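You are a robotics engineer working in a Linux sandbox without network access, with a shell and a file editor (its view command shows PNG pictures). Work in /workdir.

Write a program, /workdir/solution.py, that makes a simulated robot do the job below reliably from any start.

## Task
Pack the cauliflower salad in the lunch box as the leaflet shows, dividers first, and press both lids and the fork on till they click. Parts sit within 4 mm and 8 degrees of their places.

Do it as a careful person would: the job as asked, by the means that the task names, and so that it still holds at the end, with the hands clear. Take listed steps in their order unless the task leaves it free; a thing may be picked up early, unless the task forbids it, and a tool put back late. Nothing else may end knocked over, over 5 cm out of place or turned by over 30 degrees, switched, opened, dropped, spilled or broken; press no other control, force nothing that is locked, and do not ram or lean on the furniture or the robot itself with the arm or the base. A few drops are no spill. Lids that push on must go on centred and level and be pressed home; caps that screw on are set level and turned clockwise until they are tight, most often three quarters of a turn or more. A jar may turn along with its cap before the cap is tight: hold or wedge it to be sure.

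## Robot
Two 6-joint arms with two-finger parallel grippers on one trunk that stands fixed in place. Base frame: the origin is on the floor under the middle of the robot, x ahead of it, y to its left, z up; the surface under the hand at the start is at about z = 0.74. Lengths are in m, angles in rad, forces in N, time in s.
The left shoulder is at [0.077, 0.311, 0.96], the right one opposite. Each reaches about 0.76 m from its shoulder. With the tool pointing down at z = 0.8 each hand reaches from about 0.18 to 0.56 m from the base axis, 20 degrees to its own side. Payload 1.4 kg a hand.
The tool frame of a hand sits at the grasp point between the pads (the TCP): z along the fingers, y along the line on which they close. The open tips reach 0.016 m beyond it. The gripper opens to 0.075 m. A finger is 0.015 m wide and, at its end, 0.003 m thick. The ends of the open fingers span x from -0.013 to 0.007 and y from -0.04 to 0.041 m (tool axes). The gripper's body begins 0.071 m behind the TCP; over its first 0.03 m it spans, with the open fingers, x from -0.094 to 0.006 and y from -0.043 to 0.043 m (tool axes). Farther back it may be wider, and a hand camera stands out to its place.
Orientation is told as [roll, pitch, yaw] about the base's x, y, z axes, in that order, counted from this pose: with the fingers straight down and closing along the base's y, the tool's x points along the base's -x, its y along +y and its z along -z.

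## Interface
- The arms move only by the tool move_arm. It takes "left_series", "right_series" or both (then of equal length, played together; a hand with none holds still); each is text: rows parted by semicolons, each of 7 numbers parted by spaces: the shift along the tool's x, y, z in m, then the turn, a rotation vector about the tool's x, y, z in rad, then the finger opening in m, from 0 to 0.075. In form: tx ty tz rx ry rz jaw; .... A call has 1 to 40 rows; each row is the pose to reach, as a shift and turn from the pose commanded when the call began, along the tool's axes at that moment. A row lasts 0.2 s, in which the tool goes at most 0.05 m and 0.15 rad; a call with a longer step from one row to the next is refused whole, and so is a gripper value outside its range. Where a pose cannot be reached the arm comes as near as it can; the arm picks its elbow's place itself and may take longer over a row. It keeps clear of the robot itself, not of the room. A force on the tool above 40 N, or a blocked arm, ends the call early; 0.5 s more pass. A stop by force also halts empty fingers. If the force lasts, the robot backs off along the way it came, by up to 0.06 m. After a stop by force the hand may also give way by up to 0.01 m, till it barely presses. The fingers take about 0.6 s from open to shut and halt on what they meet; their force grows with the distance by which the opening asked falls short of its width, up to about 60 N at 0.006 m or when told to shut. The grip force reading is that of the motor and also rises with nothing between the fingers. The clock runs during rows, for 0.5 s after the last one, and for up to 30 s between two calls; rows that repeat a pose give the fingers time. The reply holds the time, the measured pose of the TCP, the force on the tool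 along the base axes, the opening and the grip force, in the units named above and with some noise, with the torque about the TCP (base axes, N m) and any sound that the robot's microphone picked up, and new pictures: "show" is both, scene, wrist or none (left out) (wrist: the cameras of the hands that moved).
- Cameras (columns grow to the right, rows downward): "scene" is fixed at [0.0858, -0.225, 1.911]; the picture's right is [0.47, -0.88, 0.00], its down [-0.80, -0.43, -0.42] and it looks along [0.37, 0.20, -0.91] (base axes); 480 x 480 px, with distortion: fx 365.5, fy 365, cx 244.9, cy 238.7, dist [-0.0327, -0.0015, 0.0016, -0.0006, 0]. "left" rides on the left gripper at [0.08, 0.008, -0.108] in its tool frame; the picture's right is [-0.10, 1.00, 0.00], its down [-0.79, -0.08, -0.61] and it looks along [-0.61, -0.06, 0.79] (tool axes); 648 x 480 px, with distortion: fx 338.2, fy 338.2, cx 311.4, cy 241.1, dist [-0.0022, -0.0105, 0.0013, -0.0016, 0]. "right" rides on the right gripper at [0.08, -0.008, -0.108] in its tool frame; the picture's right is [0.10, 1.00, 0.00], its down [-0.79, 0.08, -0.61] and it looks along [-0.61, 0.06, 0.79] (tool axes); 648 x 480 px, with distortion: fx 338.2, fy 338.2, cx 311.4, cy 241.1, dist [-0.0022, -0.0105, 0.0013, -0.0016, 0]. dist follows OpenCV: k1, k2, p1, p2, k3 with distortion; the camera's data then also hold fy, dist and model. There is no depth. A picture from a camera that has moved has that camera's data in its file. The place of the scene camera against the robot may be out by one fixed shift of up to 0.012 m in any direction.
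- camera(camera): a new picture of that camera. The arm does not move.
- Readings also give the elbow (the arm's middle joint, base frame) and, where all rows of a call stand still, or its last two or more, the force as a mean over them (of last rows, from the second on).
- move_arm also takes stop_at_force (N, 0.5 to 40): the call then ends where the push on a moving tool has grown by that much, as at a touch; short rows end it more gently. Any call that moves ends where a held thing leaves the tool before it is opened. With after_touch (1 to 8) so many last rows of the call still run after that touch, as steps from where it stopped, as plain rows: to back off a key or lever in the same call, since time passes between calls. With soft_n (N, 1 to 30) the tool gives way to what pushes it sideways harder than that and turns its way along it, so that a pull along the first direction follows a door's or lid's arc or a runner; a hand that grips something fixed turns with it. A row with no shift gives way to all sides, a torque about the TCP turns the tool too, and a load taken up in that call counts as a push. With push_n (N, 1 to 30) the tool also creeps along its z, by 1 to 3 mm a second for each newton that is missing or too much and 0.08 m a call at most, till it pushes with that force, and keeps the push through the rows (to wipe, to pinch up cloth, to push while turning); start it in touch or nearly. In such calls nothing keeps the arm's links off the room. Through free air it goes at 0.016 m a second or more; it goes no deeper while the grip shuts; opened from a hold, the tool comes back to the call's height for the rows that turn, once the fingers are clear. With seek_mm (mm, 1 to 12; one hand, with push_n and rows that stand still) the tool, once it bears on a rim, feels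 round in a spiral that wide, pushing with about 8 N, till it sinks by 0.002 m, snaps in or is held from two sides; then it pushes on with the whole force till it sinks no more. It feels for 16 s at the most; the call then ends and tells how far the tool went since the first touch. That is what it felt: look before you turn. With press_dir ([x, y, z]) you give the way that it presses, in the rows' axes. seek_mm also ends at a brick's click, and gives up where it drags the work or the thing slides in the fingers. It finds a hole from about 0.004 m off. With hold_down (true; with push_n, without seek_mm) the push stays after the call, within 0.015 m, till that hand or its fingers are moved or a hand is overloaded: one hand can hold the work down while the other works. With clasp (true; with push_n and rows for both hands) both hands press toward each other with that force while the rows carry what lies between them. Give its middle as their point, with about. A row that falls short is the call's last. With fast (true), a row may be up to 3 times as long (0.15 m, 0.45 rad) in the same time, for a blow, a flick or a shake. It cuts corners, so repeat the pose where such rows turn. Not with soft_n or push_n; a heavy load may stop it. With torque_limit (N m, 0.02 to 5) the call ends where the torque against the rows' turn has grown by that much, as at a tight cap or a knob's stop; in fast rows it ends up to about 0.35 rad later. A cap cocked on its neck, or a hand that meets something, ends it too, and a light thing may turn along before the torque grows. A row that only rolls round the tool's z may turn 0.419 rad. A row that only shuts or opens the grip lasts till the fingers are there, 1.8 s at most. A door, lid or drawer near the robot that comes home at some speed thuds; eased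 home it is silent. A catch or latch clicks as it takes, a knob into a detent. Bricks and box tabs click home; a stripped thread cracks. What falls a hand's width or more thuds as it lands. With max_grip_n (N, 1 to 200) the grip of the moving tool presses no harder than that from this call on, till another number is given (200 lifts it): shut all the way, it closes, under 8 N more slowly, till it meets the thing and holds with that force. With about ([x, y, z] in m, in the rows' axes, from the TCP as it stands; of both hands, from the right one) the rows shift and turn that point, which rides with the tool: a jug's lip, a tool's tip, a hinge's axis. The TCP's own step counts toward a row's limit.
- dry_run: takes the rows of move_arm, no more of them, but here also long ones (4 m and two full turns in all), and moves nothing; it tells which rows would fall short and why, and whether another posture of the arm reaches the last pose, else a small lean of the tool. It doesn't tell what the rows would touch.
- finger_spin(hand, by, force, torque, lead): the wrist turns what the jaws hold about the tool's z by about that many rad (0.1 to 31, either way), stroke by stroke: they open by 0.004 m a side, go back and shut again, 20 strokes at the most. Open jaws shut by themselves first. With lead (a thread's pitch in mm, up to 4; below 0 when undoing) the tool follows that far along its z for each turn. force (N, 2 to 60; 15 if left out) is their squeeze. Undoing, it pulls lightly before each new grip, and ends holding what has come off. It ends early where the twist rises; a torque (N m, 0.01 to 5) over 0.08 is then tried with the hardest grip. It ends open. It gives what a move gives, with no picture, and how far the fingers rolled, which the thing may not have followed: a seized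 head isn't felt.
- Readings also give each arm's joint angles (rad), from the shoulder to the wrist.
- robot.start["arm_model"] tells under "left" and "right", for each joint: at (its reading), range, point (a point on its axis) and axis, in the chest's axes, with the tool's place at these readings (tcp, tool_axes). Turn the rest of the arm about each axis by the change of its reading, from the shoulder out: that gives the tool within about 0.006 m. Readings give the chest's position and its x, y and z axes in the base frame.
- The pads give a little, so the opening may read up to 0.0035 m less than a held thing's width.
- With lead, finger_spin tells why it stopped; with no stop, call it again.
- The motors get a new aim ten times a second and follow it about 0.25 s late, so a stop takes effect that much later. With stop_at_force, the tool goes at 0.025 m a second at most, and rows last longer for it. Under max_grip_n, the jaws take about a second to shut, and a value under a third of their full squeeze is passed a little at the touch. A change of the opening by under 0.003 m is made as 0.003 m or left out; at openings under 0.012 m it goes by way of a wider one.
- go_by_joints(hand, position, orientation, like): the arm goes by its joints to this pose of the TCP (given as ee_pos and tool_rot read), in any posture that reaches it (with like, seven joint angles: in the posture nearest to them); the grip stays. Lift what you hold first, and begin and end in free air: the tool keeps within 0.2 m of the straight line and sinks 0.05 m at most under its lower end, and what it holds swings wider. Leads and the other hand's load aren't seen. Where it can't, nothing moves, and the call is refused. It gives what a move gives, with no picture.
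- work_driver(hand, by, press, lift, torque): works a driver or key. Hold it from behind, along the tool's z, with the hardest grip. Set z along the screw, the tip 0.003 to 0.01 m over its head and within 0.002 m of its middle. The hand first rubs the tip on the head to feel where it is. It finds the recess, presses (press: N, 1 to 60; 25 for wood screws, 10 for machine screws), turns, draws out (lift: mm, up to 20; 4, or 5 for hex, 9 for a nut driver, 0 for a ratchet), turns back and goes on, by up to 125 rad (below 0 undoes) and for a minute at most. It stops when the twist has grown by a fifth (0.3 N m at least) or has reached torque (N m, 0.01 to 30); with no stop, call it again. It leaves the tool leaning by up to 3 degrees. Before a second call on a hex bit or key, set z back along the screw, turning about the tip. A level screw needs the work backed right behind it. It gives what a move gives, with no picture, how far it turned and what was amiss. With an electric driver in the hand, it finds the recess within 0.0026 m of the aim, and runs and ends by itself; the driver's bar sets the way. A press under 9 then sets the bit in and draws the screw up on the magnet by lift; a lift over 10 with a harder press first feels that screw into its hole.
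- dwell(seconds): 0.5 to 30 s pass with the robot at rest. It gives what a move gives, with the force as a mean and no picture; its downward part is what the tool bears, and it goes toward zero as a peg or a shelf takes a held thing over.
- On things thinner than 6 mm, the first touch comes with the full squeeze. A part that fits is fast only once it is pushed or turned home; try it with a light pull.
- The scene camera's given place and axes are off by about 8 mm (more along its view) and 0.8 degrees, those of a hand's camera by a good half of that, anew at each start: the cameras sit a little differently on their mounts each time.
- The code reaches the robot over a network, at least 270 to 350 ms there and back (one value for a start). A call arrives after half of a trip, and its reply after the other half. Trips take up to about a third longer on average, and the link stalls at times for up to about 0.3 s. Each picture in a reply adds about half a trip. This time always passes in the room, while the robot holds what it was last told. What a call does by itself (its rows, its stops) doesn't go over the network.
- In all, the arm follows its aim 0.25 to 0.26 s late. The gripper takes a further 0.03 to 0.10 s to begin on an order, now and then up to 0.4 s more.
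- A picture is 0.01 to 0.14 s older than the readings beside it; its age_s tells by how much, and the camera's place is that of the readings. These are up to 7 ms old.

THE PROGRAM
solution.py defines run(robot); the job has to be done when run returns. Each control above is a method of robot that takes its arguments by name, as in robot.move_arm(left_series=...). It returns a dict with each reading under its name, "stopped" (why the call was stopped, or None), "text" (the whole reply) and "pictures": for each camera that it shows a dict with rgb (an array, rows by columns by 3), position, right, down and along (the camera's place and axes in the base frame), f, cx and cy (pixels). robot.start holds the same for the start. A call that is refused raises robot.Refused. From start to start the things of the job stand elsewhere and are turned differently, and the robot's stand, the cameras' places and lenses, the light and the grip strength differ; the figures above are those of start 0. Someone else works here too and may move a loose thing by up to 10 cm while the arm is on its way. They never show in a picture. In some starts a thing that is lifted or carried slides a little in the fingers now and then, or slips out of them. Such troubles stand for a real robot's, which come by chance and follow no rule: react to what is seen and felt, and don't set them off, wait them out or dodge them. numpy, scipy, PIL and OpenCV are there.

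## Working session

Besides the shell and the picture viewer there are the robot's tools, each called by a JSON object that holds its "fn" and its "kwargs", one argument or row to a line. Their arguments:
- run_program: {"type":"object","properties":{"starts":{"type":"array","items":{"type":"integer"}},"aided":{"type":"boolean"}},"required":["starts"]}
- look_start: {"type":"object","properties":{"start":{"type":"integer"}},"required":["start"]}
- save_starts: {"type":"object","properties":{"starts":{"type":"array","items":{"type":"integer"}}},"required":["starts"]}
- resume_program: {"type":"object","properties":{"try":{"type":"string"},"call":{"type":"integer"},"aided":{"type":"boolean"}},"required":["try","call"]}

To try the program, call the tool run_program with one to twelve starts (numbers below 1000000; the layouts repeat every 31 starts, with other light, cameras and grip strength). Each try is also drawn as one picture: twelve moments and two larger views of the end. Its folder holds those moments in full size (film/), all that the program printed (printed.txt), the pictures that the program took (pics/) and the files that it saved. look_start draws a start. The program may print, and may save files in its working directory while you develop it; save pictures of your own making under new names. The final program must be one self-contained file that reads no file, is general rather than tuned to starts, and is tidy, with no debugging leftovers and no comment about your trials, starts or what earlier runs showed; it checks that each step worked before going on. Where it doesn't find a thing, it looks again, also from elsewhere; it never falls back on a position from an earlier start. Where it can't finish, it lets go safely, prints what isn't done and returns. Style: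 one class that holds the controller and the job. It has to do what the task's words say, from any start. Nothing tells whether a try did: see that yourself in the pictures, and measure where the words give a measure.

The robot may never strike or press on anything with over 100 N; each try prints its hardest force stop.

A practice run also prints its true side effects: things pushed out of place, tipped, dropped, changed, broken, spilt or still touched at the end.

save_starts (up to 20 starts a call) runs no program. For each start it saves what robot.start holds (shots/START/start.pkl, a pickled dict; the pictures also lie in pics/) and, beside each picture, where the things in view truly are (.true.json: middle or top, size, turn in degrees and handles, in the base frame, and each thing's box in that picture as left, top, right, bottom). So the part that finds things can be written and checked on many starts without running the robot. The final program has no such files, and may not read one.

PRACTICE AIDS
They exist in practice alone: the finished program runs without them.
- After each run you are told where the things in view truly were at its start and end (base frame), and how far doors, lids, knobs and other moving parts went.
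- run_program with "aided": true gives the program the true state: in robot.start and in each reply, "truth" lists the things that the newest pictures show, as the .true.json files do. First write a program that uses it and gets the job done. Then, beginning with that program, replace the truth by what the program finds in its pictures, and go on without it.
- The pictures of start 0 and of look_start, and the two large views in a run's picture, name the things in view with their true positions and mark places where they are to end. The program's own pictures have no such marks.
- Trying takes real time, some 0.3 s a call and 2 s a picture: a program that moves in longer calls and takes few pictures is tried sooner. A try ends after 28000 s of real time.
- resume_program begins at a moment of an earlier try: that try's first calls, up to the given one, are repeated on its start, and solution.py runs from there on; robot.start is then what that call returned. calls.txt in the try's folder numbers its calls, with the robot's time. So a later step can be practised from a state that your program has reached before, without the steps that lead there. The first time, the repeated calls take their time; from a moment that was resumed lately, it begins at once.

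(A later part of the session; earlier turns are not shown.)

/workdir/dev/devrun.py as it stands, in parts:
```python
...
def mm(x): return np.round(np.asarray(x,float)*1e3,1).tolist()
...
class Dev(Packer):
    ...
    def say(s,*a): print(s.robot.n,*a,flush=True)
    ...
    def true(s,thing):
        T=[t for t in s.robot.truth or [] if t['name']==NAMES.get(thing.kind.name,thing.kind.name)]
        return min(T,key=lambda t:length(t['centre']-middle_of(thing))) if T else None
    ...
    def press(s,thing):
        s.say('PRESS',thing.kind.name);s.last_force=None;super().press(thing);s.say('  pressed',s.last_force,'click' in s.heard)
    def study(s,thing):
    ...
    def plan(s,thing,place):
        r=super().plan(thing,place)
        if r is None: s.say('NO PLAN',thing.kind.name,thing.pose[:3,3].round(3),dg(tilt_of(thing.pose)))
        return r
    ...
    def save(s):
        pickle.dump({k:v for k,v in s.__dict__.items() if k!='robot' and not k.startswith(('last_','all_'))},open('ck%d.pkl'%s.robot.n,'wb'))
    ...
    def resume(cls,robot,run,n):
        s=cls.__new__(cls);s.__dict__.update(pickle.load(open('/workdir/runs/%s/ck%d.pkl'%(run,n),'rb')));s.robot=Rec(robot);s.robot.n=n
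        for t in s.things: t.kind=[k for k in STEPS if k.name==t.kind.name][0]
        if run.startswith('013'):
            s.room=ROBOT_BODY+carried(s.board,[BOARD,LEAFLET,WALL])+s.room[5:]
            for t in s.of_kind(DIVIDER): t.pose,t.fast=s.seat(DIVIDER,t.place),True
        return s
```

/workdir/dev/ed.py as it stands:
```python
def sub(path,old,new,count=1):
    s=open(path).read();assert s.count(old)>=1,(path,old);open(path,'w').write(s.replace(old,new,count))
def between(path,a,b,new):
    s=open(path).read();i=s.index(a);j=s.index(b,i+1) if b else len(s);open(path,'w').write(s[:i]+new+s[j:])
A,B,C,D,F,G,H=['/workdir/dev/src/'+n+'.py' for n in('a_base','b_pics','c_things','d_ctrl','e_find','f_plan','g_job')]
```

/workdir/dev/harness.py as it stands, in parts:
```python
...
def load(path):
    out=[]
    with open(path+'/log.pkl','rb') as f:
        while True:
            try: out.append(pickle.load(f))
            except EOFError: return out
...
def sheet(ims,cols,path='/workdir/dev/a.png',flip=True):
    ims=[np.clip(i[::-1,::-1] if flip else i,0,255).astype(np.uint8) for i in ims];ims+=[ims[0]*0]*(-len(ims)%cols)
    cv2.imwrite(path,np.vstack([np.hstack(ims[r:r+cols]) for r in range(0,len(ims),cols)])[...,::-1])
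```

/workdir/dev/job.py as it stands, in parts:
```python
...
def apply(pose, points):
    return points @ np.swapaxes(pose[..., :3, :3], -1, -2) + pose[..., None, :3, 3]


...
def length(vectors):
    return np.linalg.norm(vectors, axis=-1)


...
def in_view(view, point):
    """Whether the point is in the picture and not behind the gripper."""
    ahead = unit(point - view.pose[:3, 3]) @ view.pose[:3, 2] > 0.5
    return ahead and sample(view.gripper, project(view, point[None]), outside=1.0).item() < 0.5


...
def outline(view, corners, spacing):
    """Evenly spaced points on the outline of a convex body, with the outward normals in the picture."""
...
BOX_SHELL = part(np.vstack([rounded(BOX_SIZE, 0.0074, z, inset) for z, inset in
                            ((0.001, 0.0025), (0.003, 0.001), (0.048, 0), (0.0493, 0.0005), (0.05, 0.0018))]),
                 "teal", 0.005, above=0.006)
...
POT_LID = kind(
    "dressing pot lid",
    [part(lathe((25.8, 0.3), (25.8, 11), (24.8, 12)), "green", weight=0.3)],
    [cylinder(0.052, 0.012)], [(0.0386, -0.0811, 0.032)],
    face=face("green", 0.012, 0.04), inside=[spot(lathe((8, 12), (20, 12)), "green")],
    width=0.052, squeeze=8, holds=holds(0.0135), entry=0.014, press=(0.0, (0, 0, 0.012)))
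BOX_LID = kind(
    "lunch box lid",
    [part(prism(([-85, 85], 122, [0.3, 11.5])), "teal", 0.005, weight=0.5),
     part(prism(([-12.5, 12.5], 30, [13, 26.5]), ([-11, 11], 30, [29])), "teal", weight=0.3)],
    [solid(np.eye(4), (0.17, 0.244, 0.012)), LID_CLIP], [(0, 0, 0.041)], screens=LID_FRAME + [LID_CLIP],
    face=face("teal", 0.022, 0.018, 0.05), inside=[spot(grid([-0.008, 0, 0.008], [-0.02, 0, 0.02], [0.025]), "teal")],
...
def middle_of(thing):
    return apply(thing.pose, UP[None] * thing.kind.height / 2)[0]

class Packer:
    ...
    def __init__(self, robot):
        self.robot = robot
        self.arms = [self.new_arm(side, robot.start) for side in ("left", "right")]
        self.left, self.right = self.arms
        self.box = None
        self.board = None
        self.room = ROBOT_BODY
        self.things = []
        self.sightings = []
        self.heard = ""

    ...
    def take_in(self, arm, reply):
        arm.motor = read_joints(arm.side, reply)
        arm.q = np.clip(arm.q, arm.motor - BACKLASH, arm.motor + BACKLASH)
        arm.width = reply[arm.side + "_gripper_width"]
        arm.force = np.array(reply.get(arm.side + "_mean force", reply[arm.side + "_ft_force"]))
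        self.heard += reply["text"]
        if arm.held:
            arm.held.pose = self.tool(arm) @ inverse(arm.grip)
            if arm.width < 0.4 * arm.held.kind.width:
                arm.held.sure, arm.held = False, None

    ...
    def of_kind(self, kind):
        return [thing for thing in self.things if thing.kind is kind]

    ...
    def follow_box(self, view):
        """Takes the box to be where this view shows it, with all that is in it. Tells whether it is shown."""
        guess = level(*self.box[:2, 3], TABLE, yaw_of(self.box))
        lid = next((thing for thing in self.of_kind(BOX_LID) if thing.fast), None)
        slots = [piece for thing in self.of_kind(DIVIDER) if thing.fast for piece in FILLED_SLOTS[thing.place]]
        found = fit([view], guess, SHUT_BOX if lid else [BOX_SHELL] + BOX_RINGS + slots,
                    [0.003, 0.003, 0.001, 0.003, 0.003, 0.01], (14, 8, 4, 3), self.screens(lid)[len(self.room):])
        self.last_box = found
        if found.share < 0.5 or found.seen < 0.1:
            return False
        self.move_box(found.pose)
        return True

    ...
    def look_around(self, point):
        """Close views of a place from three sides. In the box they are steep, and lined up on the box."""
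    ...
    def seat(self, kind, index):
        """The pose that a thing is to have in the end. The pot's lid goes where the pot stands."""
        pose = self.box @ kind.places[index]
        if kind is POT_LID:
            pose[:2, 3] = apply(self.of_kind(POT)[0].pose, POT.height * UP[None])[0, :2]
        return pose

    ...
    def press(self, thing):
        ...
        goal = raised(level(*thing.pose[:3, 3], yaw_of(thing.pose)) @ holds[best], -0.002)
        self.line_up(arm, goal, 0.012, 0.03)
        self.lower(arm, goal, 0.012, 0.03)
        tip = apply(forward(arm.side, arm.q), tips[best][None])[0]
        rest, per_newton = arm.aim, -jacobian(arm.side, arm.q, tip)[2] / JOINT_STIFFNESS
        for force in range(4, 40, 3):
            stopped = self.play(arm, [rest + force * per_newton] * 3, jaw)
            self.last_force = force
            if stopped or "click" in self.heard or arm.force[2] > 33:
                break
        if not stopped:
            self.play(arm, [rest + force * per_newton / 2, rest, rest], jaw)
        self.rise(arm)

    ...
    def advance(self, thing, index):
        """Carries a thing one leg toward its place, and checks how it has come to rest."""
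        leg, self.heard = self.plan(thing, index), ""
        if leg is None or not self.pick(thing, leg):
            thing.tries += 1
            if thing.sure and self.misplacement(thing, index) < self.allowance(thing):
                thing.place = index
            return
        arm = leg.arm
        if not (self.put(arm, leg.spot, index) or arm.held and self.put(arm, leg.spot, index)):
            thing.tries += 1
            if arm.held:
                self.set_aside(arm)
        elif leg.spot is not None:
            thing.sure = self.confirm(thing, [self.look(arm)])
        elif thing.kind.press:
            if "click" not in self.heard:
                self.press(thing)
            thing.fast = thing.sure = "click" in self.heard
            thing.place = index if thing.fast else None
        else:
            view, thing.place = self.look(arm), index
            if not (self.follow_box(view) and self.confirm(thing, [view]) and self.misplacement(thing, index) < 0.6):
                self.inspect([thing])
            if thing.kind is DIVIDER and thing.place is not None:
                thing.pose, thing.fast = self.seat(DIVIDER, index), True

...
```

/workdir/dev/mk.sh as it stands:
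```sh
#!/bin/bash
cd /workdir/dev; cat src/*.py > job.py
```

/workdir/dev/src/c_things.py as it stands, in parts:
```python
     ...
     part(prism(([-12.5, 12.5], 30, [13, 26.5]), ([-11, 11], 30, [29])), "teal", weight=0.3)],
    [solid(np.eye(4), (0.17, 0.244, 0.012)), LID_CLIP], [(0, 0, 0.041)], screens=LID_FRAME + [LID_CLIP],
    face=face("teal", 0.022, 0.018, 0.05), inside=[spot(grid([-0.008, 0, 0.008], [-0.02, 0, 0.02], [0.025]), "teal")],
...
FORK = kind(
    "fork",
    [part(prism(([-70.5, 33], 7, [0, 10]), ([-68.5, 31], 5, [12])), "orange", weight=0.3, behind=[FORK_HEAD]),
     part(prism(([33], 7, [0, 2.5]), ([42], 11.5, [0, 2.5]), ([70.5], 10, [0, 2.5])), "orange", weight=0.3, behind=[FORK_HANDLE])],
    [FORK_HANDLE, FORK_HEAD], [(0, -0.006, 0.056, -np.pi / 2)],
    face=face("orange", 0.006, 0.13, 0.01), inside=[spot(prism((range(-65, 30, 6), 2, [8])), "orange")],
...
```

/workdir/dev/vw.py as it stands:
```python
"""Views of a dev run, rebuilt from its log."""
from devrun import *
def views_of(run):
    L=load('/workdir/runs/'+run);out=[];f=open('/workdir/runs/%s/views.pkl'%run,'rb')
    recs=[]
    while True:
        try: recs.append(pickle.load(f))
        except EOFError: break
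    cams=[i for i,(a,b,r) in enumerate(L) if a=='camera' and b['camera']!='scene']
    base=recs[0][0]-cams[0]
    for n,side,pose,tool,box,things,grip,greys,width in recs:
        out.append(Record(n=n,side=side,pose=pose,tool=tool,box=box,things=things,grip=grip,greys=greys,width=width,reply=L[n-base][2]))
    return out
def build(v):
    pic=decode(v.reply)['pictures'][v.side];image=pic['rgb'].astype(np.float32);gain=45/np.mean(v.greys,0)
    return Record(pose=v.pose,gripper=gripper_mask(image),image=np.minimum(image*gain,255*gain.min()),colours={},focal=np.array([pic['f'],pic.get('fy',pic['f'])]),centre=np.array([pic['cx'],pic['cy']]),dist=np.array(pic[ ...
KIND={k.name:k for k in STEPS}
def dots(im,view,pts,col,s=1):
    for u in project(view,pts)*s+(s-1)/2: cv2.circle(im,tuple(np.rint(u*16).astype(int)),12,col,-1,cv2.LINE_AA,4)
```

```bash
cd /workdir && cat runs/019_start40/printed.txt | head -90; ls runs/019_start40
```

```text
407 STUDY cucumber chunk [0.492 0.097]
413   studied [0.95] e[0.4, -1.0, -0.5] t0/0
413 PICK cucumber chunk [0.491 0.096] left cost1.4 direct
415   confirm cucumber 1 sc0.97 seen1.00 d [-0.6, 1.5, 0.9] e[-0.2, 0.5, 0.4] t0/0
421   down [-0.7, 0.6, -1.2] [0.5, -0.4, 0.0] att [60.0, 22.0, -0.0] F [0.0, -1.0, 2.0]
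426   grip sc0.72 seen0.72 w 39.6 d [0.5, -0.0, 1.1] [0.0, 0.3, -0.0] e[0.5, -1.3, -0.1] t10/11
426   box sh0.79 seen0.13 d [-1.0, -3.2, -1.1] 0.1 z 0.2 e [-1.3, -2.3]
433   box sh0.68 seen0.19 d [0.4, 2.0, 0.0] 0.3 z 0.3 e [-0.9, -0.4]
438   box sh0.58 seen0.19 d [0.2, -0.1, -0.1] -0.3 z 0.2 e [-0.8, -0.5]
439   down [2.8, -2.2, 2.0] [-0.4, -0.3, 0.2] att [-97.0, 23.0, 12.0] F [-3.0, 3.0, 2.0]
440   let go est[-2.5, -0.4, 6.1] t10 F [-3.0, 3.0, 0.0]
443   box sh0.82 seen0.32 d [1.1, -1.7, 0.9] -0.1 z 1.0 e [0.4, -2.2]
443   confirm cucumber 1 sc0.85 seen0.68 d [-1.3, 0.4, 0.6] est[-1.4, 0.3, 0.6] t0 TRUE[-1.1, -0.6, -0.0] t0
443 PICK cucumber chunk [0.539 0.18 ] left cost2.2 direct
445   confirm cucumber 1 sc0.80 seen0.99 d [-1.7, 0.5, -0.2] e[-1.3, 1.3, -0.2] t0/0
452   down [1.3, -0.0, 2.6] [0.7, 0.2, 0.2] att [-45.0, 30.0, 0.0] F [1.0, -0.0, 3.0]
456   grip sc0.76 seen0.96 w 40.3 d [-0.7, -0.1, 0.4] [0.0, 0.2, -0.0] e[0.2, -1.3, 0.2] t11/11
456   box sh0.73 seen0.23 d [-1.8, 0.5, -1.1] 0.1 z -0.1 e [-1.5, -1.7]
463   box sh0.68 seen0.08 d [0.1, 0.3, -0.7] 0.3 z -0.8 e [-1.4, -1.4]
464   down [1.7, -1.9, 2.3] [-1.0, 0.3, -0.7] att [-86.0, 29.0, -12.0] F [-7.0, 6.0, 1.0]
468   let go est[2.0, 0.8, 3.7] t11 F [5.0, -4.0, -2.0]
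471   box sh0.72 seen0.42 d [0.6, 1.1, 1.4] -0.2 z 1.3 e [-0.9, -0.6]
471   confirm cucumber 1 sc0.85 seen0.61 d [0.9, -0.3, 0.4] est[0.9, -0.2, 0.5] t0 TRUE[-0.2, -0.2, -0.0] t0
471 PICK cucumber chunk [0.609 0.178] left cost5.6 [0.42 0.18]
473   confirm cucumber 1 sc0.84 seen0.78 d [-0.7, -0.3, 0.7] e[1.1, 1.0, 0.2] t0/0
482   down [-0.9, -0.1, -1.2] [-0.1, -0.0, -0.2] att [-45.0, 52.0, 0.0] F [1.0, 0.0, 3.0]
486   grip sc0.00 seen0.39 w 39.6 d [0.9, -0.0, 0.2] [-0.0, -0.1, 0.0] e[1.8, -1.1, 1.8] t0/1
491   down [1.2, -0.5, -0.1] [-0.2, 0.0, 0.1] att [0.0, 52.0, 0.0] F [0.0, -0.0, 4.0]
494   confirm cucumber 1 sc0.92 seen0.84 d [0.3, -0.6, 1.8] e[0.0, -0.6, 1.8] t0/0
494 PICK cucumber chunk [0.419 0.179] left cost1.0 direct
496   confirm cucumber 1 sc0.82 seen1.00 d [-0.9, 1.8, 0.3] e[-0.9, 1.2, 2.0] t0/0
502   down [-0.3, 0.6, 0.3] [0.4, 0.6, -0.2] att [-105.0, 22.0, 0.0] F [-1.0, 0.0, 2.0]
506   grip sc0.83 seen0.73 w 40.3 d [0.5, -0.1, 1.3] [-0.0, -0.0, 0.0] e[-0.3, -0.8, 0.3] t0/1
506   box sh0.62 seen0.34 d [-0.2, -0.8, -0.5] 0.3 z 0.9 e [-1.1, -1.4]
512   box sh0.36 seen0.11 d [0.3, -0.6, -1.4] -0.0 z -0.5 e [-0.8, -2.1]
513   down [0.7, -0.4, 0.5] [-0.8, 0.7, 0.1] att [-92.0, 22.0, -0.0] F [-5.0, 5.0, 1.0]
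517   let go est[-0.6, 0.1, 2.1] t1 F [1.0, -1.0, 2.0]
520   box sh0.73 seen0.42 d [1.0, -0.1, 0.6] -0.1 z 1.5 e [-0.1, -1.5]
520   confirm cucumber 1 sc0.84 seen0.69 d [-1.0, -1.0, 0.4] est[-0.9, -1.1, 0.4] t0 TRUE[-1.2, -1.9, -0.0] t0
520 INSPECT 3
523   box sh0.71 seen0.26 d [0.7, 1.4, -2.7] 0.0 z -1.2 e [0.6, -0.1]
525   box sh0.77 seen0.61 d [-1.8, -0.5, 1.2] 0.1 z -0.0 e [-1.2, -0.7]
527   box sh0.62 seen0.48 d [1.9, -2.7, -0.4] -0.1 z -0.4 e [0.7, -3.4]
527   confirm cucumber 3 sc0.84 seen0.93 d [0.4, 0.3, -0.2] est[-0.8, -0.8, 0.2] t0 TRUE[-1.2, -1.9, -0.0] t0
527   confirm cucumber 3 sc0.88 seen0.88 d [-1.0, 0.4, -0.0] est[-0.2, 0.0, 0.4] t0 TRUE[-0.3, -0.1, -0.0] t0
527   confirm cucumber 3 sc0.84 seen0.85 d [0.6, -0.3, -0.7] est[-0.9, 0.1, -0.1] t0 TRUE[-1.2, -0.6, -0.0] t0
527 DONE cucumber chunk 189
527 PICK corn cup [ 0.294 -0.033] right cost0.4 direct
529   confirm corn cup 1 sc1.00 seen1.00 d [-0.4, 0.4, 0.5] e[-0.3, -0.4, 0.9] t0/0
538   down [-1.6, -2.2, -1.4] [-0.9, -0.6, 0.2] att [0.0, -0.0, -0.0] F [0.0, 1.0, 3.0]
542   grip sc0.81 seen1.00 w 52.2 d [0.6, 0.3, 0.5] [0.0, 1.1, -0.0] e[0.9, -1.1, 0.7] t0/1
542   box sh0.81 seen0.31 d [-1.1, 1.0, 1.1] -0.0 z 0.7 e [-0.4, -2.4]
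549   box sh0.53 seen0.12 d [-0.2, 0.2, -1.2] 0.3 z -0.5 e [-0.6, -2.1]
553   box sh0.63 seen0.26 d [0.2, 0.2, 0.9] -0.3 z 0.3 e [-0.5, -2.0]
554   down [0.7, 0.3, 0.7] [-0.7, -0.4, -0.3] att [87.0, 2.0, 0.0] F [-1.0, -1.0, 2.0]
554   let go est[0.9, 0.0, 0.6] t0 F [-1.0, -1.0, 2.0]
557   box sh0.71 seen0.30 d [-0.2, 1.0, -1.1] 0.3 z -0.8 e [-0.7, -1.0]
557   confirm corn cup 1 sc0.38 seen0.97 d [0.0, -3.0, 0.2] est[0.2, -3.0, 0.2] t0 TRUE[-0.8, 0.5, 0.0] t0
557 INSPECT 1
559   box sh0.74 seen0.42 d [1.3, -1.0, -0.2] -0.2 z -1.0 e [0.6, -2.0]
561   box sh0.77 seen0.29 d [-1.8, 0.7, 1.2] -0.0 z 0.2 e [-1.2, -1.3]
563   box sh0.64 seen0.33 d [2.1, -2.2, -0.4] -0.3 z -0.1 e [0.9, -3.6]
563   confirm corn cup 3 sc0.53 seen0.99 d [-0.4, 2.9, 0.9] est[-0.3, 0.2, 1.1] t0 TRUE[-0.0, 0.1, 0.0] t0
563 DONE corn cup 240
563 PICK dressing pot [0.353 0.095] right cost0.0 direct
565   confirm dressing 1 sc0.98 seen1.00 d [-0.5, 1.0, 0.6] e[-0.4, 0.3, 0.1] t0/0
574   down [-1.9, -2.5, -3.5] [-1.3, -0.7, 0.0] att [0.0, 15.0, -0.0] F [0.0, 0.0, 2.0]
578   grip sc0.36 seen0.45 w 44.0 d [0.3, 0.1, 0.4] [0.0, -0.1, -0.0] e[1.1, 0.4, -0.6] t0/1
578   box sh0.93 seen0.18 d [0.3, 2.1, 0.0] -0.2 z -0.1 e [1.2, -1.5]
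585   box sh0.72 seen0.14 d [-1.2, 0.1, -0.5] -0.1 z -0.6 e [-0.1, -1.4]
586   down [0.7, -0.1, -0.0] [0.3, 0.6, -0.1] att [87.0, 15.0, -0.0] F [-2.0, -0.0, 2.0]
586   let go est[0.5, 0.0, -0.0] t0 F [-2.0, -0.0, 2.0]
589   box sh0.80 seen0.31 d [0.7, 0.5, 0.5] 0.4 z -0.1 e [0.7, -0.9]
589   confirm dressing 1 sc0.47 seen0.96 d [-0.3, -2.7, -0.5] est[-0.2, -2.7, -0.5] t0 TRUE[-0.7, -1.2, -0.3] t0
589 INSPECT 1
591   box sh0.57 seen0.31 d [-0.3, -0.8, -0.0] 0.2 z -0.2 e [0.4, -1.8]
593   box sh0.70 seen0.40 d [-1.0, 0.2, -0.4] -0.1 z -0.6 e [-0.7, -1.6]
595   box sh0.76 seen0.41 d [-0.0, -0.5, 0.7] -0.1 z 0.2 e [-0.7, -2.1]
595   confirm dressing 3 sc0.82 seen1.00 d [0.4, 2.1, 0.5] est[0.0, -0.6, -0.0] t0 TRUE[-0.7, -1.2, -0.3] t0
595 DONE dressing pot 288
calls.txt
ck413.pkl
ck443.pkl
ck471.pkl
ck494.pkl
ck527.pkl
ck563.pkl
ck595.pkl
film
film.png
log.pkl
pics
printed.txt
solution.py
views.pkl
```

View /workdir/runs/019_start40/film.png

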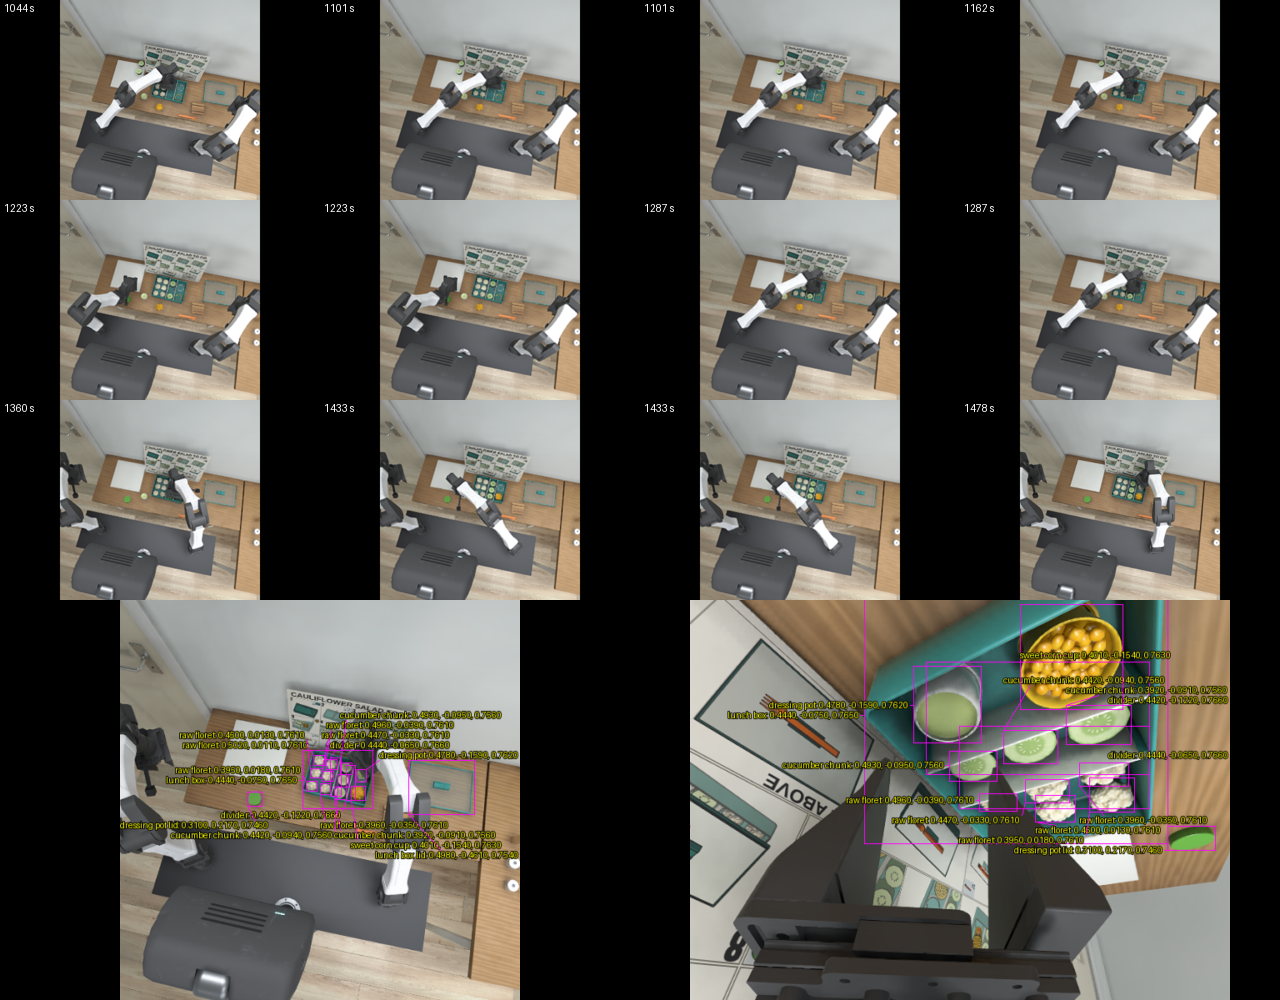

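```bash
cd /workdir && cat > dev/s49.py <<'EOF'
from vw import *
run=sys.argv[1];ns=[int(a) for a in sys.argv[2:]]
ims=[]
V=views_of(run)
for i,v in enumerate(V):
    if v.n not in ns: continue
    view=build(v);im=np.clip(view.image*1.0,0,255).astype(np.uint8).copy()
    nxt=V[min(i+1,len(V)-1)]
    for k,P,pl,h in v.things:
        if k in('floret','cucumber chunk','divider'): continue
        for piece in KIND[k].parts:
            if in_view(view,P[:3,3]) or h: dots(im,view,outline(view,apply(P,piece.corners),.004)[0],(255,0,0) if h else (0,0,255))
    dots(im,view,outline(view,apply(v.box,BOX_SHELL.corners),.008)[0],(255,255,0))
    ims.append(im)
sheet(ims,2)
EOF
OMP_NUM_THREADS=1 python dev/s49.py 019_start40 549 557 578 585 589 595
cat > solution.py <<'EOF'
import sys; sys.path.insert(0,'/workdir/dev')
from devrun import *
def run(robot):
    p=Dev.resume(robot,'019_start40',595);t=time.time()
    for k in (POT_LID,):
        th=p.of_kind(k)[0]
        for _ in range(2):
            if th.place is None and th.sure: p.advance(th,0);p.say('truth',p.true(th))
        p.look_around(middle_of(th));p.say('truth',p.true(th));p.save()
EOF
```

```text
(no output)
```

View /workdir/dev/a.png

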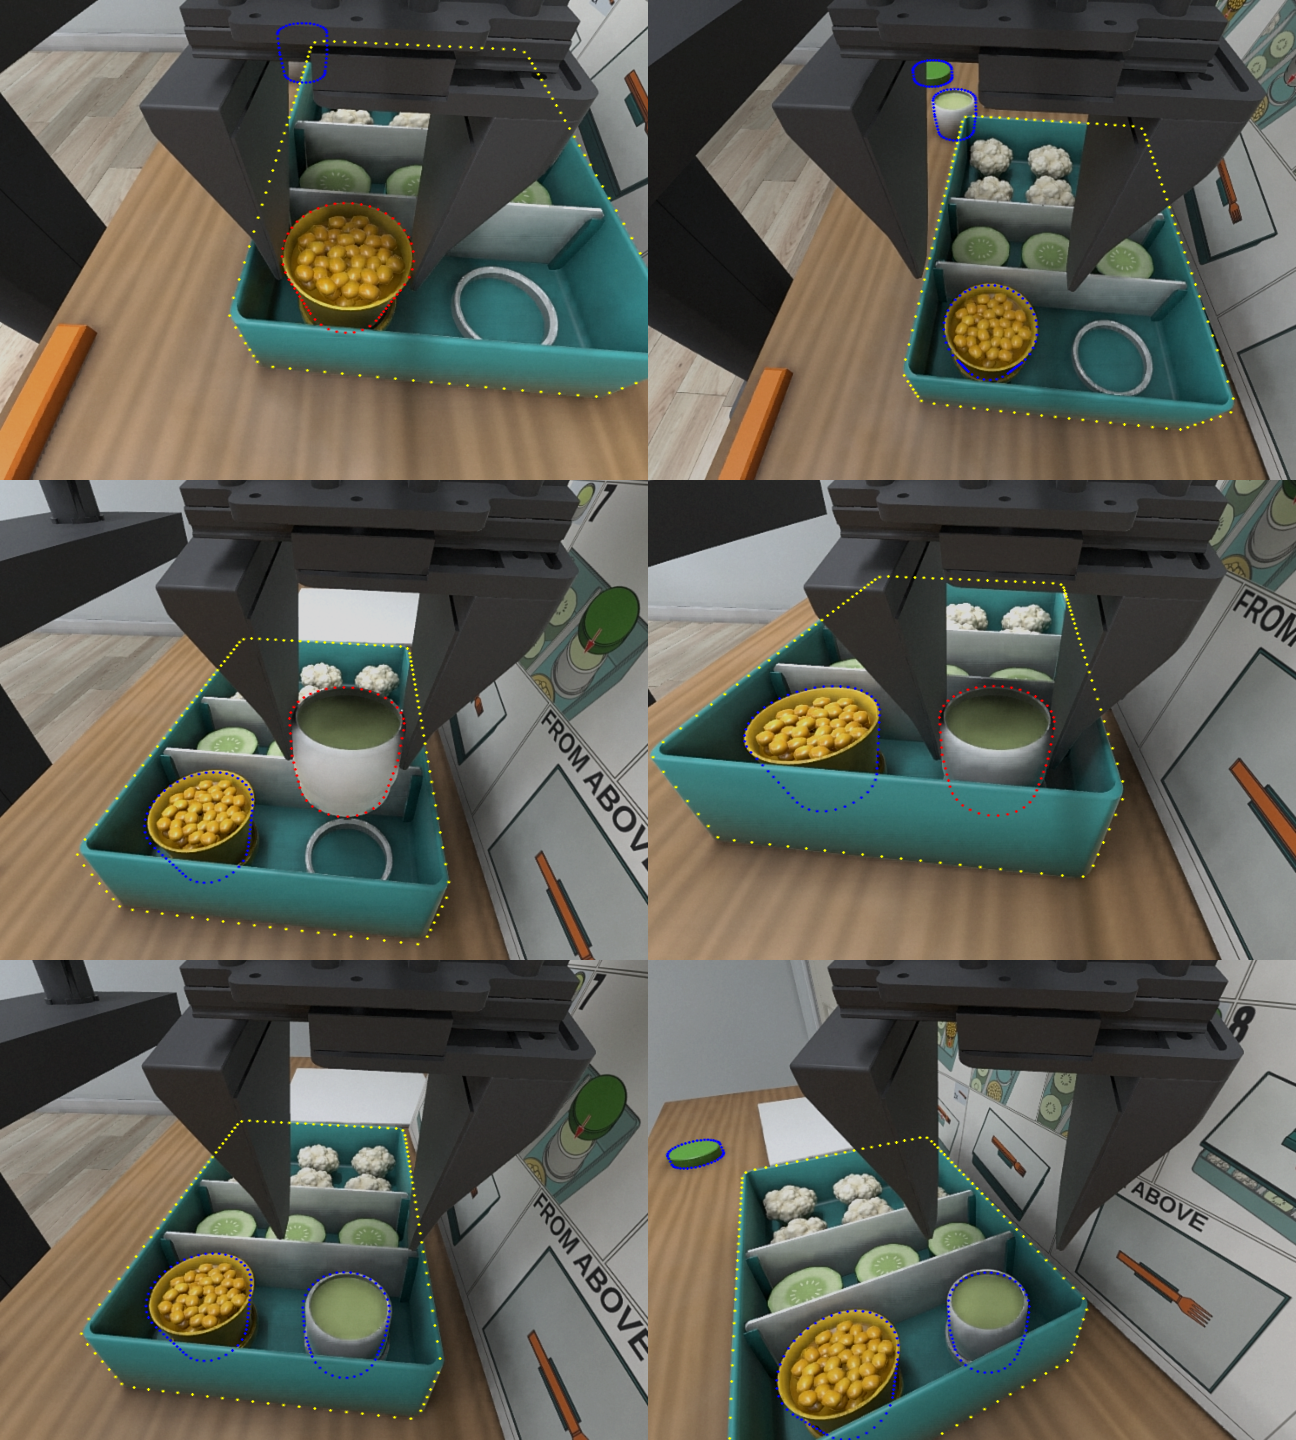

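{"fn": "resume_program", "kwargs": {
  "try": "019_start40",
  "call": 595,
  "aided": true
}}

```text
start 40: the program ran to its end; ended at 1685 s after 80 calls; force stops 0; side effects: none; picture: runs/020_start40/film.png
truly, at the start (base frame, m): lunch box middle [0.444, -0.075, 0.765], turned -92.0 degrees; divider middle [0.322, -0.309, 0.767], turned -87.0 degrees; divider middle [0.366, -0.307, 0.767], turned -87.0 degrees; raw floret middle [0.282, 0.125, 0.757], turned 12.0 degrees; raw floret middle [0.495, 0.426, 0.757], turned -126.0 degrees; raw floret middle [0.601, 0.427, 0.757], turned 18.0 degrees; raw floret middle [0.453, 0.175, 0.765], turned 165.0 degrees; raw floret middle [0.3, 0.354, 0.757], turned 115.0 degrees; raw floret middle [0.573, 0.268, 0.765], turned -30.0 degrees; cucumber chunk middle [0.539, 0.179, 0.76], turned -47.0 degrees; cucumber chunk middle [0.607, 0.177, 0.76], turned -102.0 degrees; cucumber chunk middle [0.491, 0.097, 0.752], turned 21.0 degrees; sweet corn cup middle [0.294, -0.032, 0.759], turned -121.0 degrees; dressing pot middle [0.353, 0.096, 0.758], turned -63.0 degrees; dressing pot lid middle [0.31, 0.217, 0.746], turned 87.0 degrees; lunch box lid middle [0.498, -0.461, 0.754], turned -89.0 degrees
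truly, at the end (base frame, m): lunch box middle [0.444, -0.075, 0.765], turned -93.0 degrees; divider middle [0.442, -0.122, 0.766], turned 177.0 degrees; divider middle [0.444, -0.065, 0.766], turned 177.0 degrees; raw floret middle [0.503, 0.011, 0.761], turned -125.0 degrees; raw floret middle [0.396, -0.035, 0.761], turned -161.0 degrees; raw floret middle [0.447, -0.033, 0.761], turned -75.0 degrees; raw floret middle [0.45, 0.013, 0.761], turned 41.0 degrees; raw floret middle [0.396, 0.018, 0.761], turned -38.0 degrees; raw floret middle [0.496, -0.039, 0.761], turned -18.0 degrees; cucumber chunk middle [0.39, -0.091, 0.756], turned -96.0 degrees; cucumber chunk middle [0.442, -0.093, 0.756], turned -40.0 degrees; cucumber chunk middle [0.493, -0.095, 0.756], turned -131.0 degrees; sweet corn cup middle [0.401, -0.154, 0.763], turned -35.0 degrees; dressing pot middle [0.48, -0.157, 0.762], turned 23.0 degrees; dressing pot lid middle [0.48, -0.157, 0.778], turned -51.0 degrees; lunch box lid middle [0.498, -0.461, 0.754], turned -89.0 degrees
595 PICK dressing pot lid [0.309 0.216] left cost2.2 [0.3 0. ]
598   confirm dressing 1 sc0.91 seen1.00 d [0.6, 0.3, 0.4] e[-0.3, -0.8, -0.4] t0/0
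607   down [-1.6, 0.7, -0.9] [0.2, 0.7, -0.2] att [-105.0, -0.0, -0.0] F [0.0, 1.0, 3.0]
611   grip sc0.92 seen1.00 w 51.1 d [0.7, -0.1, 0.2] [-0.0, -0.6, -0.0] e[-0.8, -0.9, -0.5] t0/1
618   down [-1.5, 1.2, -0.2] [1.1, 0.5, -0.5] att [-0.0, -1.0, -0.0] F [-1.0, 1.0, 3.0]
621   confirm dressing 1 sc1.00 seen1.00 d [-1.5, 1.8, 0.2] e[-0.7, -0.2, 0.2] t0/0
621 truth {'name': 'dressing pot lid', 'centre': [0.298, 0.002, 0.746], 'size': [0.052, 0.052, 0.012], 'yaw': -168.0, 'tilt': 0, 'foot_top_z': [0.74, 0.752]}
621 PICK dressing pot lid [0.297 0.002] right cost0.2 direct
625   confirm dressing 1 sc0.94 seen1.00 d [0.2, 0.4, 0.3] e[-0.6, 0.2, 0.4] t0/0
634   down [1.8, 1.8, -0.0] [-0.3, -0.4, 0.1] att [150.0, -0.0, 0.0] F [-1.0, 0.0, 2.0]
639   grip sc0.84 seen0.92 w 51.4 d [0.9, 0.1, 0.1] [-0.0, -0.2, 0.0] e[0.9, -1.0, -0.0] t0/1
639   box sh0.63 seen0.25 d [0.6, -0.3, -0.8] 0.2 z -0.7 e [-0.1, -2.3]
639   confirm dressing 1 sc0.54 seen0.59 d [-0.5, 1.3, -0.1] est[-0.5, 0.7, -0.2] t0 TRUE[-1.1, -0.4, -0.3] t0
644   box sh0.43 seen0.25 d [-0.1, 1.2, 0.8] 0.1 z 0.1 e [-0.1, -1.2]
645   down [0.0, 0.3, 1.1] [0.5, 0.5, 0.0] att [-92.0, -0.0, -0.0] F [-0.0, 0.0, 3.0]
645   let go est[-0.7, 1.2, 1.1] t0 F [-0.0, 0.0, 3.0]
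647 PRESS dressing pot lid
651   box sh0.73 seen0.44 d [0.1, 0.2, 1.1] -0.1 z 0.4 e [0.0, -2.2]
651   confirm dressing 1 sc0.72 seen1.00 d [0.9, 2.0, -0.8] est[0.3, 2.8, -0.8] t0 TRUE[-1.0, -0.4, 1.0] t0
656   down [1.4, 0.6, 2.8] [0.2, 0.3, 0.0] att [58.0, 11.0, 0.0] F [-2.0, -1.0, 4.0]
   ! 659 move_arm ['heard: snap']
669   pressed 34 False
669 truth {'name': 'dressing pot lid', 'centre': [0.48, -0.157, 0.778], 'size': [0.052, 0.052, 0.012], 'yaw': -51.0, 'tilt': 0, 'foot_top_z': [0.772, 0.784]}
671   box sh0.63 seen0.37 d [0.4, 0.4, -0.6] -0.0 z -0.1 e [0.4, -1.8]
673   box sh0.77 seen0.41 d [-0.9, 0.0, -0.2] 0.1 z -0.4 e [-0.5, -1.7]
675   box sh0.75 seen0.44 d [0.9, -0.5, 0.8] -0.0 z 0.4 e [0.4, -2.2]
675 truth {'name': 'dressing pot lid', 'centre': [0.48, -0.157, 0.778], 'size': [0.052, 0.052, 0.012], 'yaw': -51.0, 'tilt': 0, 'foot_top_z': [0.772, 0.784]}
```

```bash
cd /workdir/dev && cat > e_.py <<'EOF'
from ed import *
sub(D,'''        self.heard += reply["text"]
''','''        self.clicked |= any(row.startswith("heard") and ("click" in row or "snap" in row) for row in reply["text"].split("\\n"))
''')
sub(D,'self.heard = ""','self.clicked = False')
sub(G,'"click" in self.heard','self.clicked')
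sub(H,'leg, self.heard = self.plan(thing, index), ""','leg, self.clicked = self.plan(thing, index), False')
sub(H,'"click" not in self.heard','not self.clicked')
sub(H,'"click" in self.heard','self.clicked')
sub('devrun.py',"'click' in s.heard","s.clicked")
sub('devrun.py',"        if run.startswith('013')","        s.clicked=False\n        if run.startswith('013')")
sub(F,"found.share < 0.5 or","found.share < 0.4 or")
EOF
python e_.py && ./mk.sh && cd .. && cat > solution.py <<'EOF'
import sys; sys.path.insert(0,'/workdir/dev')
from devrun import *
def run(robot):
    p=Dev.resume(robot,'020_start40',675);t=time.time()
    th=p.of_kind(POT_LID)[0];th.fast=th.sure=True;th.place=0;th.pose=p.seat(POT_LID,0)
    for k in (BOX_LID,):
        th=p.of_kind(k)[0]
        for _ in range(2):
            if th.place is None and th.sure: p.advance(th,0);p.say('truth',p.true(th))
        p.look_around(middle_of(th));p.say('truth',p.true(th));p.save()
EOF
cat > dev/s50.py <<'EOF'
from devrun import *
L=load('runs/'+sys.argv[1]);last={}
for i,(a,b,r) in enumerate(L):
    for t in r.get('truth') or []:
        c=np.array(t['centre']);key=None
        for k,v in last.items():
            if k[0]==t['name'] and length(v[0]-c)<.02: key=k
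        if key is None: key=(t['name'],len(last))
        elif length(last[key][0]-c)>0 or last[key][1]!=t['yaw']: print(i+int(sys.argv[2]),key,mm(c-last[key][0]),t['yaw']-last[key][1],'tilt',t['tilt'],'since',last[key][2]+int(sys.argv[2]))
        last[key]=(c,t['yaw'],i)
EOF
python dev/s50.py 020_start40 595
```

```text
608 ('dressing pot lid', 14) [-2.0, 0.0, 0.0] 0.0 tilt 0 since 607
612 ('dressing pot lid', 17) [2.0, -3.0, -12.0] 0.0 tilt 1 since 611
615 ('dressing pot lid', 19) [2.0, -2.0, -1.0] 0.0 tilt 1 since 614
616 ('dressing pot lid', 19) [-1.0, 1.0, 0.0] 0.0 tilt 2 since 615
617 ('dressing pot lid', 19) [1.0, -1.0, -1.0] 0.0 tilt 1 since 616
618 ('dressing pot lid', 19) [-2.0, 2.0, -13.0] 0.0 tilt 2 since 617
619 ('dressing pot lid', 19) [0.0, -1.0, -1.0] 0.0 tilt 0 since 618
635 ('dressing pot lid', 19) [2.0, 4.0, 0.0] 0.0 tilt 0 since 634
636 ('dressing pot lid', 17) [-4.0, 3.0, 5.0] 0.0 tilt 0 since 612
640 ('dressing pot lid', 21) [1.0, 0.0, -13.0] 0.0 tilt 1 since 639
643 ('dressing pot lid', 23) [0.0, 0.0, 0.0] 1.0 tilt 1 since 642
645 ('dressing pot lid', 23) [0.0, 0.0, -15.0] -1.0 tilt 1 since 644
659 ('dressing pot', 13) [0.0, 0.0, 0.0] -1.0 tilt 0 since 658
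659 ('dressing pot lid', 23) [0.0, 0.0, -1.0] 0.0 tilt 0 since 658
663 ('sweet corn cup', 12) [1.0, 0.0, 0.0] 0.0 tilt 0 since 662
664 ('dressing pot', 13) [1.0, 0.0, 0.0] 0.0 tilt 0 since 663
664 ('dressing pot lid', 23) [1.0, 0.0, 0.0] 0.0 tilt 0 since 663
665 ('dressing pot lid', 23) [0.0, 1.0, 0.0] 0.0 tilt 1 since 664
666 ('dressing pot', 13) [0.0, 1.0, 0.0] 0.0 tilt 0 since 665
667 ('raw floret', 7) [1.0, 0.0, 0.0] 0.0 tilt 0 since 666
668 ('raw floret', 3) [1.0, 0.0, 0.0] 0.0 tilt 0 since 667
668 ('dressing pot', 13) [1.0, 0.0, 0.0] 0.0 tilt 0 since 667
668 ('dressing pot lid', 23) [1.0, 0.0, 0.0] 0.0 tilt 0 since 667
```

{"fn": "resume_program", "kwargs": {
  "try": "020_start40",
  "call": 675,
  "aided": true
}}

```text
start 40: the program ran to its end; ended at 1797 s after 54 calls; force stops 0; side effects: none; picture: runs/021_start40/film.png
truly, at the start (base frame, m): lunch box middle [0.444, -0.075, 0.765], turned -92.0 degrees; divider middle [0.322, -0.309, 0.767], turned -87.0 degrees; divider middle [0.366, -0.307, 0.767], turned -87.0 degrees; raw floret middle [0.282, 0.125, 0.757], turned 12.0 degrees; raw floret middle [0.495, 0.426, 0.757], turned -126.0 degrees; raw floret middle [0.601, 0.427, 0.757], turned 18.0 degrees; raw floret middle [0.453, 0.175, 0.765], turned 165.0 degrees; raw floret middle [0.3, 0.354, 0.757], turned 115.0 degrees; raw floret middle [0.573, 0.268, 0.765], turned -30.0 degrees; cucumber chunk middle [0.539, 0.179, 0.76], turned -47.0 degrees; cucumber chunk middle [0.607, 0.177, 0.76], turned -102.0 degrees; cucumber chunk middle [0.491, 0.097, 0.752], turned 21.0 degrees; sweet corn cup middle [0.294, -0.032, 0.759], turned -121.0 degrees; dressing pot middle [0.353, 0.096, 0.758], turned -63.0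 degrees; dressing pot lid middle [0.31, 0.217, 0.746], turned 87.0 degrees; lunch box lid middle [0.498, -0.461, 0.754], turned -89.0 degrees
truly, at the end (base frame, m): lunch box middle [0.444, -0.075, 0.765], turned -93.0 degrees; divider middle [0.442, -0.121, 0.766], turned 177.0 degrees; divider middle [0.444, -0.064, 0.766], turned 177.0 degrees; raw floret middle [0.503, 0.011, 0.761], turned -125.0 degrees; raw floret middle [0.396, -0.034, 0.761], turned -161.0 degrees; raw floret middle [0.447, -0.033, 0.761], turned -75.0 degrees; raw floret middle [0.45, 0.013, 0.761], turned 41.0 degrees; raw floret middle [0.396, 0.018, 0.761], turned -38.0 degrees; raw floret middle [0.496, -0.038, 0.761], turned -18.0 degrees; cucumber chunk middle [0.39, -0.09, 0.756], turned -96.0 degrees; cucumber chunk middle [0.442, -0.093, 0.756], turned -40.0 degrees; cucumber chunk middle [0.493, -0.095, 0.756], turned -130.0 degrees; sweet corn cup middle [0.401, -0.154, 0.763], turned -35.0 degrees; dressing pot lid middle [0.48, -0.157, 0.778], turned -53.0 degrees; lunch box lid middle [0.444, -0.075, 0.797], turned -93.0 degrees; picnic fork middle [0.27, -0.246, 0.746], turned -90.0 degrees
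675 PICK lunch box lid [ 0.501 -0.463] right cost0.0 direct
677   confirm lunch bo 1 sc0.98 seen0.74 d [-0.8, -0.3, -0.8] e[2.3, -2.0, -0.9] t0/0
684   down [2.8, -0.3, 1.4] [-1.5, 0.3, 0.0] att [2.0, 7.0, -0.0] F [1.0, -1.0, 2.0]
688   grip sc0.92 seen0.50 w 59.6 d [0.6, 1.3, -0.2] [-0.9, 0.2, 0.1] e[0.6, 0.2, -1.3] t0/0
688   box sh0.52 seen0.25 d [0.1, 1.4, -0.4] 0.1 z 0.1 e [0.5, -0.8]
695   box sh0.19 seen0.18 d [-0.5, 0.6, -0.5] -0.0 z -0.5 e [0.1, -0.2]
696   down [-3.1, -0.3, 6.3] [-0.2, 0.2, -0.2] att [-2.0, 7.0, -1.0] F [-2.0, -0.0, 5.0]
697   PUT FAILED
699   grip sc0.96 seen0.51 w 59.9 d [-0.3, -0.3, 0.2] [-0.1, -0.7, 0.0] e[1.1, 0.2, -1.3] t0/1
699   box sh0.49 seen0.30 d [-0.4, -0.0, 0.1] -0.1 z 0.2 e [0.1, -0.9]
703   box sh0.16 seen0.25 d [0.2, -0.2, -0.8] -0.0 z -0.6 e [0.3, -1.1]
704   down [-0.3, 0.8, 0.3] [-0.1, 0.1, 0.2] att [-2.0, 6.0, -1.0] F [1.0, 1.0, 2.0]
704   let go est[-0.4, 0.8, 0.3] t0 F [1.0, 1.0, 2.0]
706 PRESS lunch box lid
709   confirm lunch bo 1 sc0.97 seen0.67 d [0.3, -0.1, 0.2] est[0.3, -0.0, 0.2] t0 TRUE[0.0, 0.0, 2.5] t0
716   down [-1.9, -0.6, 3.0] [-1.2, -1.0, 1.1] att [-2.0, 11.0, 0.0] F [-2.0, -2.0, 5.0]
   ! 721 move_arm ['heard: snap']
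723   pressed 16 True
723 truth {'name': 'lunch box lid', 'centre': [0.444, -0.075, 0.797], 'size': [0.244, 0.17, 0.029], 'yaw': -93.0, 'tilt': 0, 'foot_top_z': [0.782, 0.811]}
725   box sh0.94 seen0.69 d [1.1, 0.4, -0.5] 0.1 z -0.3 e [1.1, -0.4]
727   box sh0.91 seen0.78 d [-0.7, 0.7, 0.1] -0.0 z -0.3 e [0.4, 0.3]
729   box sh0.89 seen0.69 d [-0.1, -0.3, -0.3] 0.0 z -0.5 e [0.4, 0.1]
729 truth {'name': 'lunch box lid', 'centre': [0.444, -0.075, 0.797], 'size': [0.244, 0.17, 0.029], 'yaw': -93.0, 'tilt': 0, 'foot_top_z': [0.782, 0.811]}
```

```bash
cd /workdir && OMP_NUM_THREADS=1 python dev/s49.py 021_start40 688 695 699 703 709 727; python dev/s50.py 021_start40 675 | grep -v "since 6[89]"
cat > solution.py <<'EOF'
import sys; sys.path.insert(0,'/workdir/dev')
from devrun import *
def run(robot):
    p=Dev.resume(robot,'021_start40',729);t=time.time()
    for k in (FORK,):
        th=p.of_kind(k)[0]
        for _ in range(2):
            if th.place is None and th.sure: p.advance(th,0);p.say('truth',p.true(th))
        p.look_around(middle_of(th));p.say('truth',p.true(th));p.save()
EOF
sed -i 's/\[(0, 0, 0.041)\]/[(0, 0, 0.042)]/' dev/src/c_things.py; dev/mk.sh
```

```text
704 ('raw floret', 3) [-1.0, 0.0, 0.0] 0.0 tilt 0 since 703
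704 ('raw floret', 7) [-1.0, 0.0, 0.0] 0.0 tilt 0 since 703
704 ('cucumber chunk', 11) [0.0, 0.0, 0.0] 1.0 tilt 0 since 703
704 ('dressing pot', 13) [0.0, 1.0, 0.0] 0.0 tilt 0 since 703
704 ('dressing pot lid', 14) [0.0, 1.0, 0.0] 0.0 tilt 0 since 703
704 ('lunch box lid', 19) [1.0, 0.0, -13.0] 0.0 tilt 0 since 703
718 ('divider', 1) [0.0, 1.0, 0.0] 0.0 tilt 0 since 717
718 ('cucumber chunk', 9) [0.0, 1.0, 0.0] 0.0 tilt 0 since 717
719 ('raw floret', 7) [1.0, 0.0, 0.0] 0.0 tilt 0 since 718
719 ('raw floret', 8) [0.0, 1.0, 0.0] 0.0 tilt 0 since 718
719 ('lunch box lid', 19) [0.0, 0.0, -1.0] 0.0 tilt 0 since 718
720 ('divider', 2) [0.0, 1.0, 0.0] 0.0 tilt 0 since 719
721 ('raw floret', 4) [0.0, 1.0, 0.0] 0.0 tilt 0 since 720
722 ('raw floret', 3) [1.0, 0.0, 0.0] 0.0 tilt 0 since 721
```

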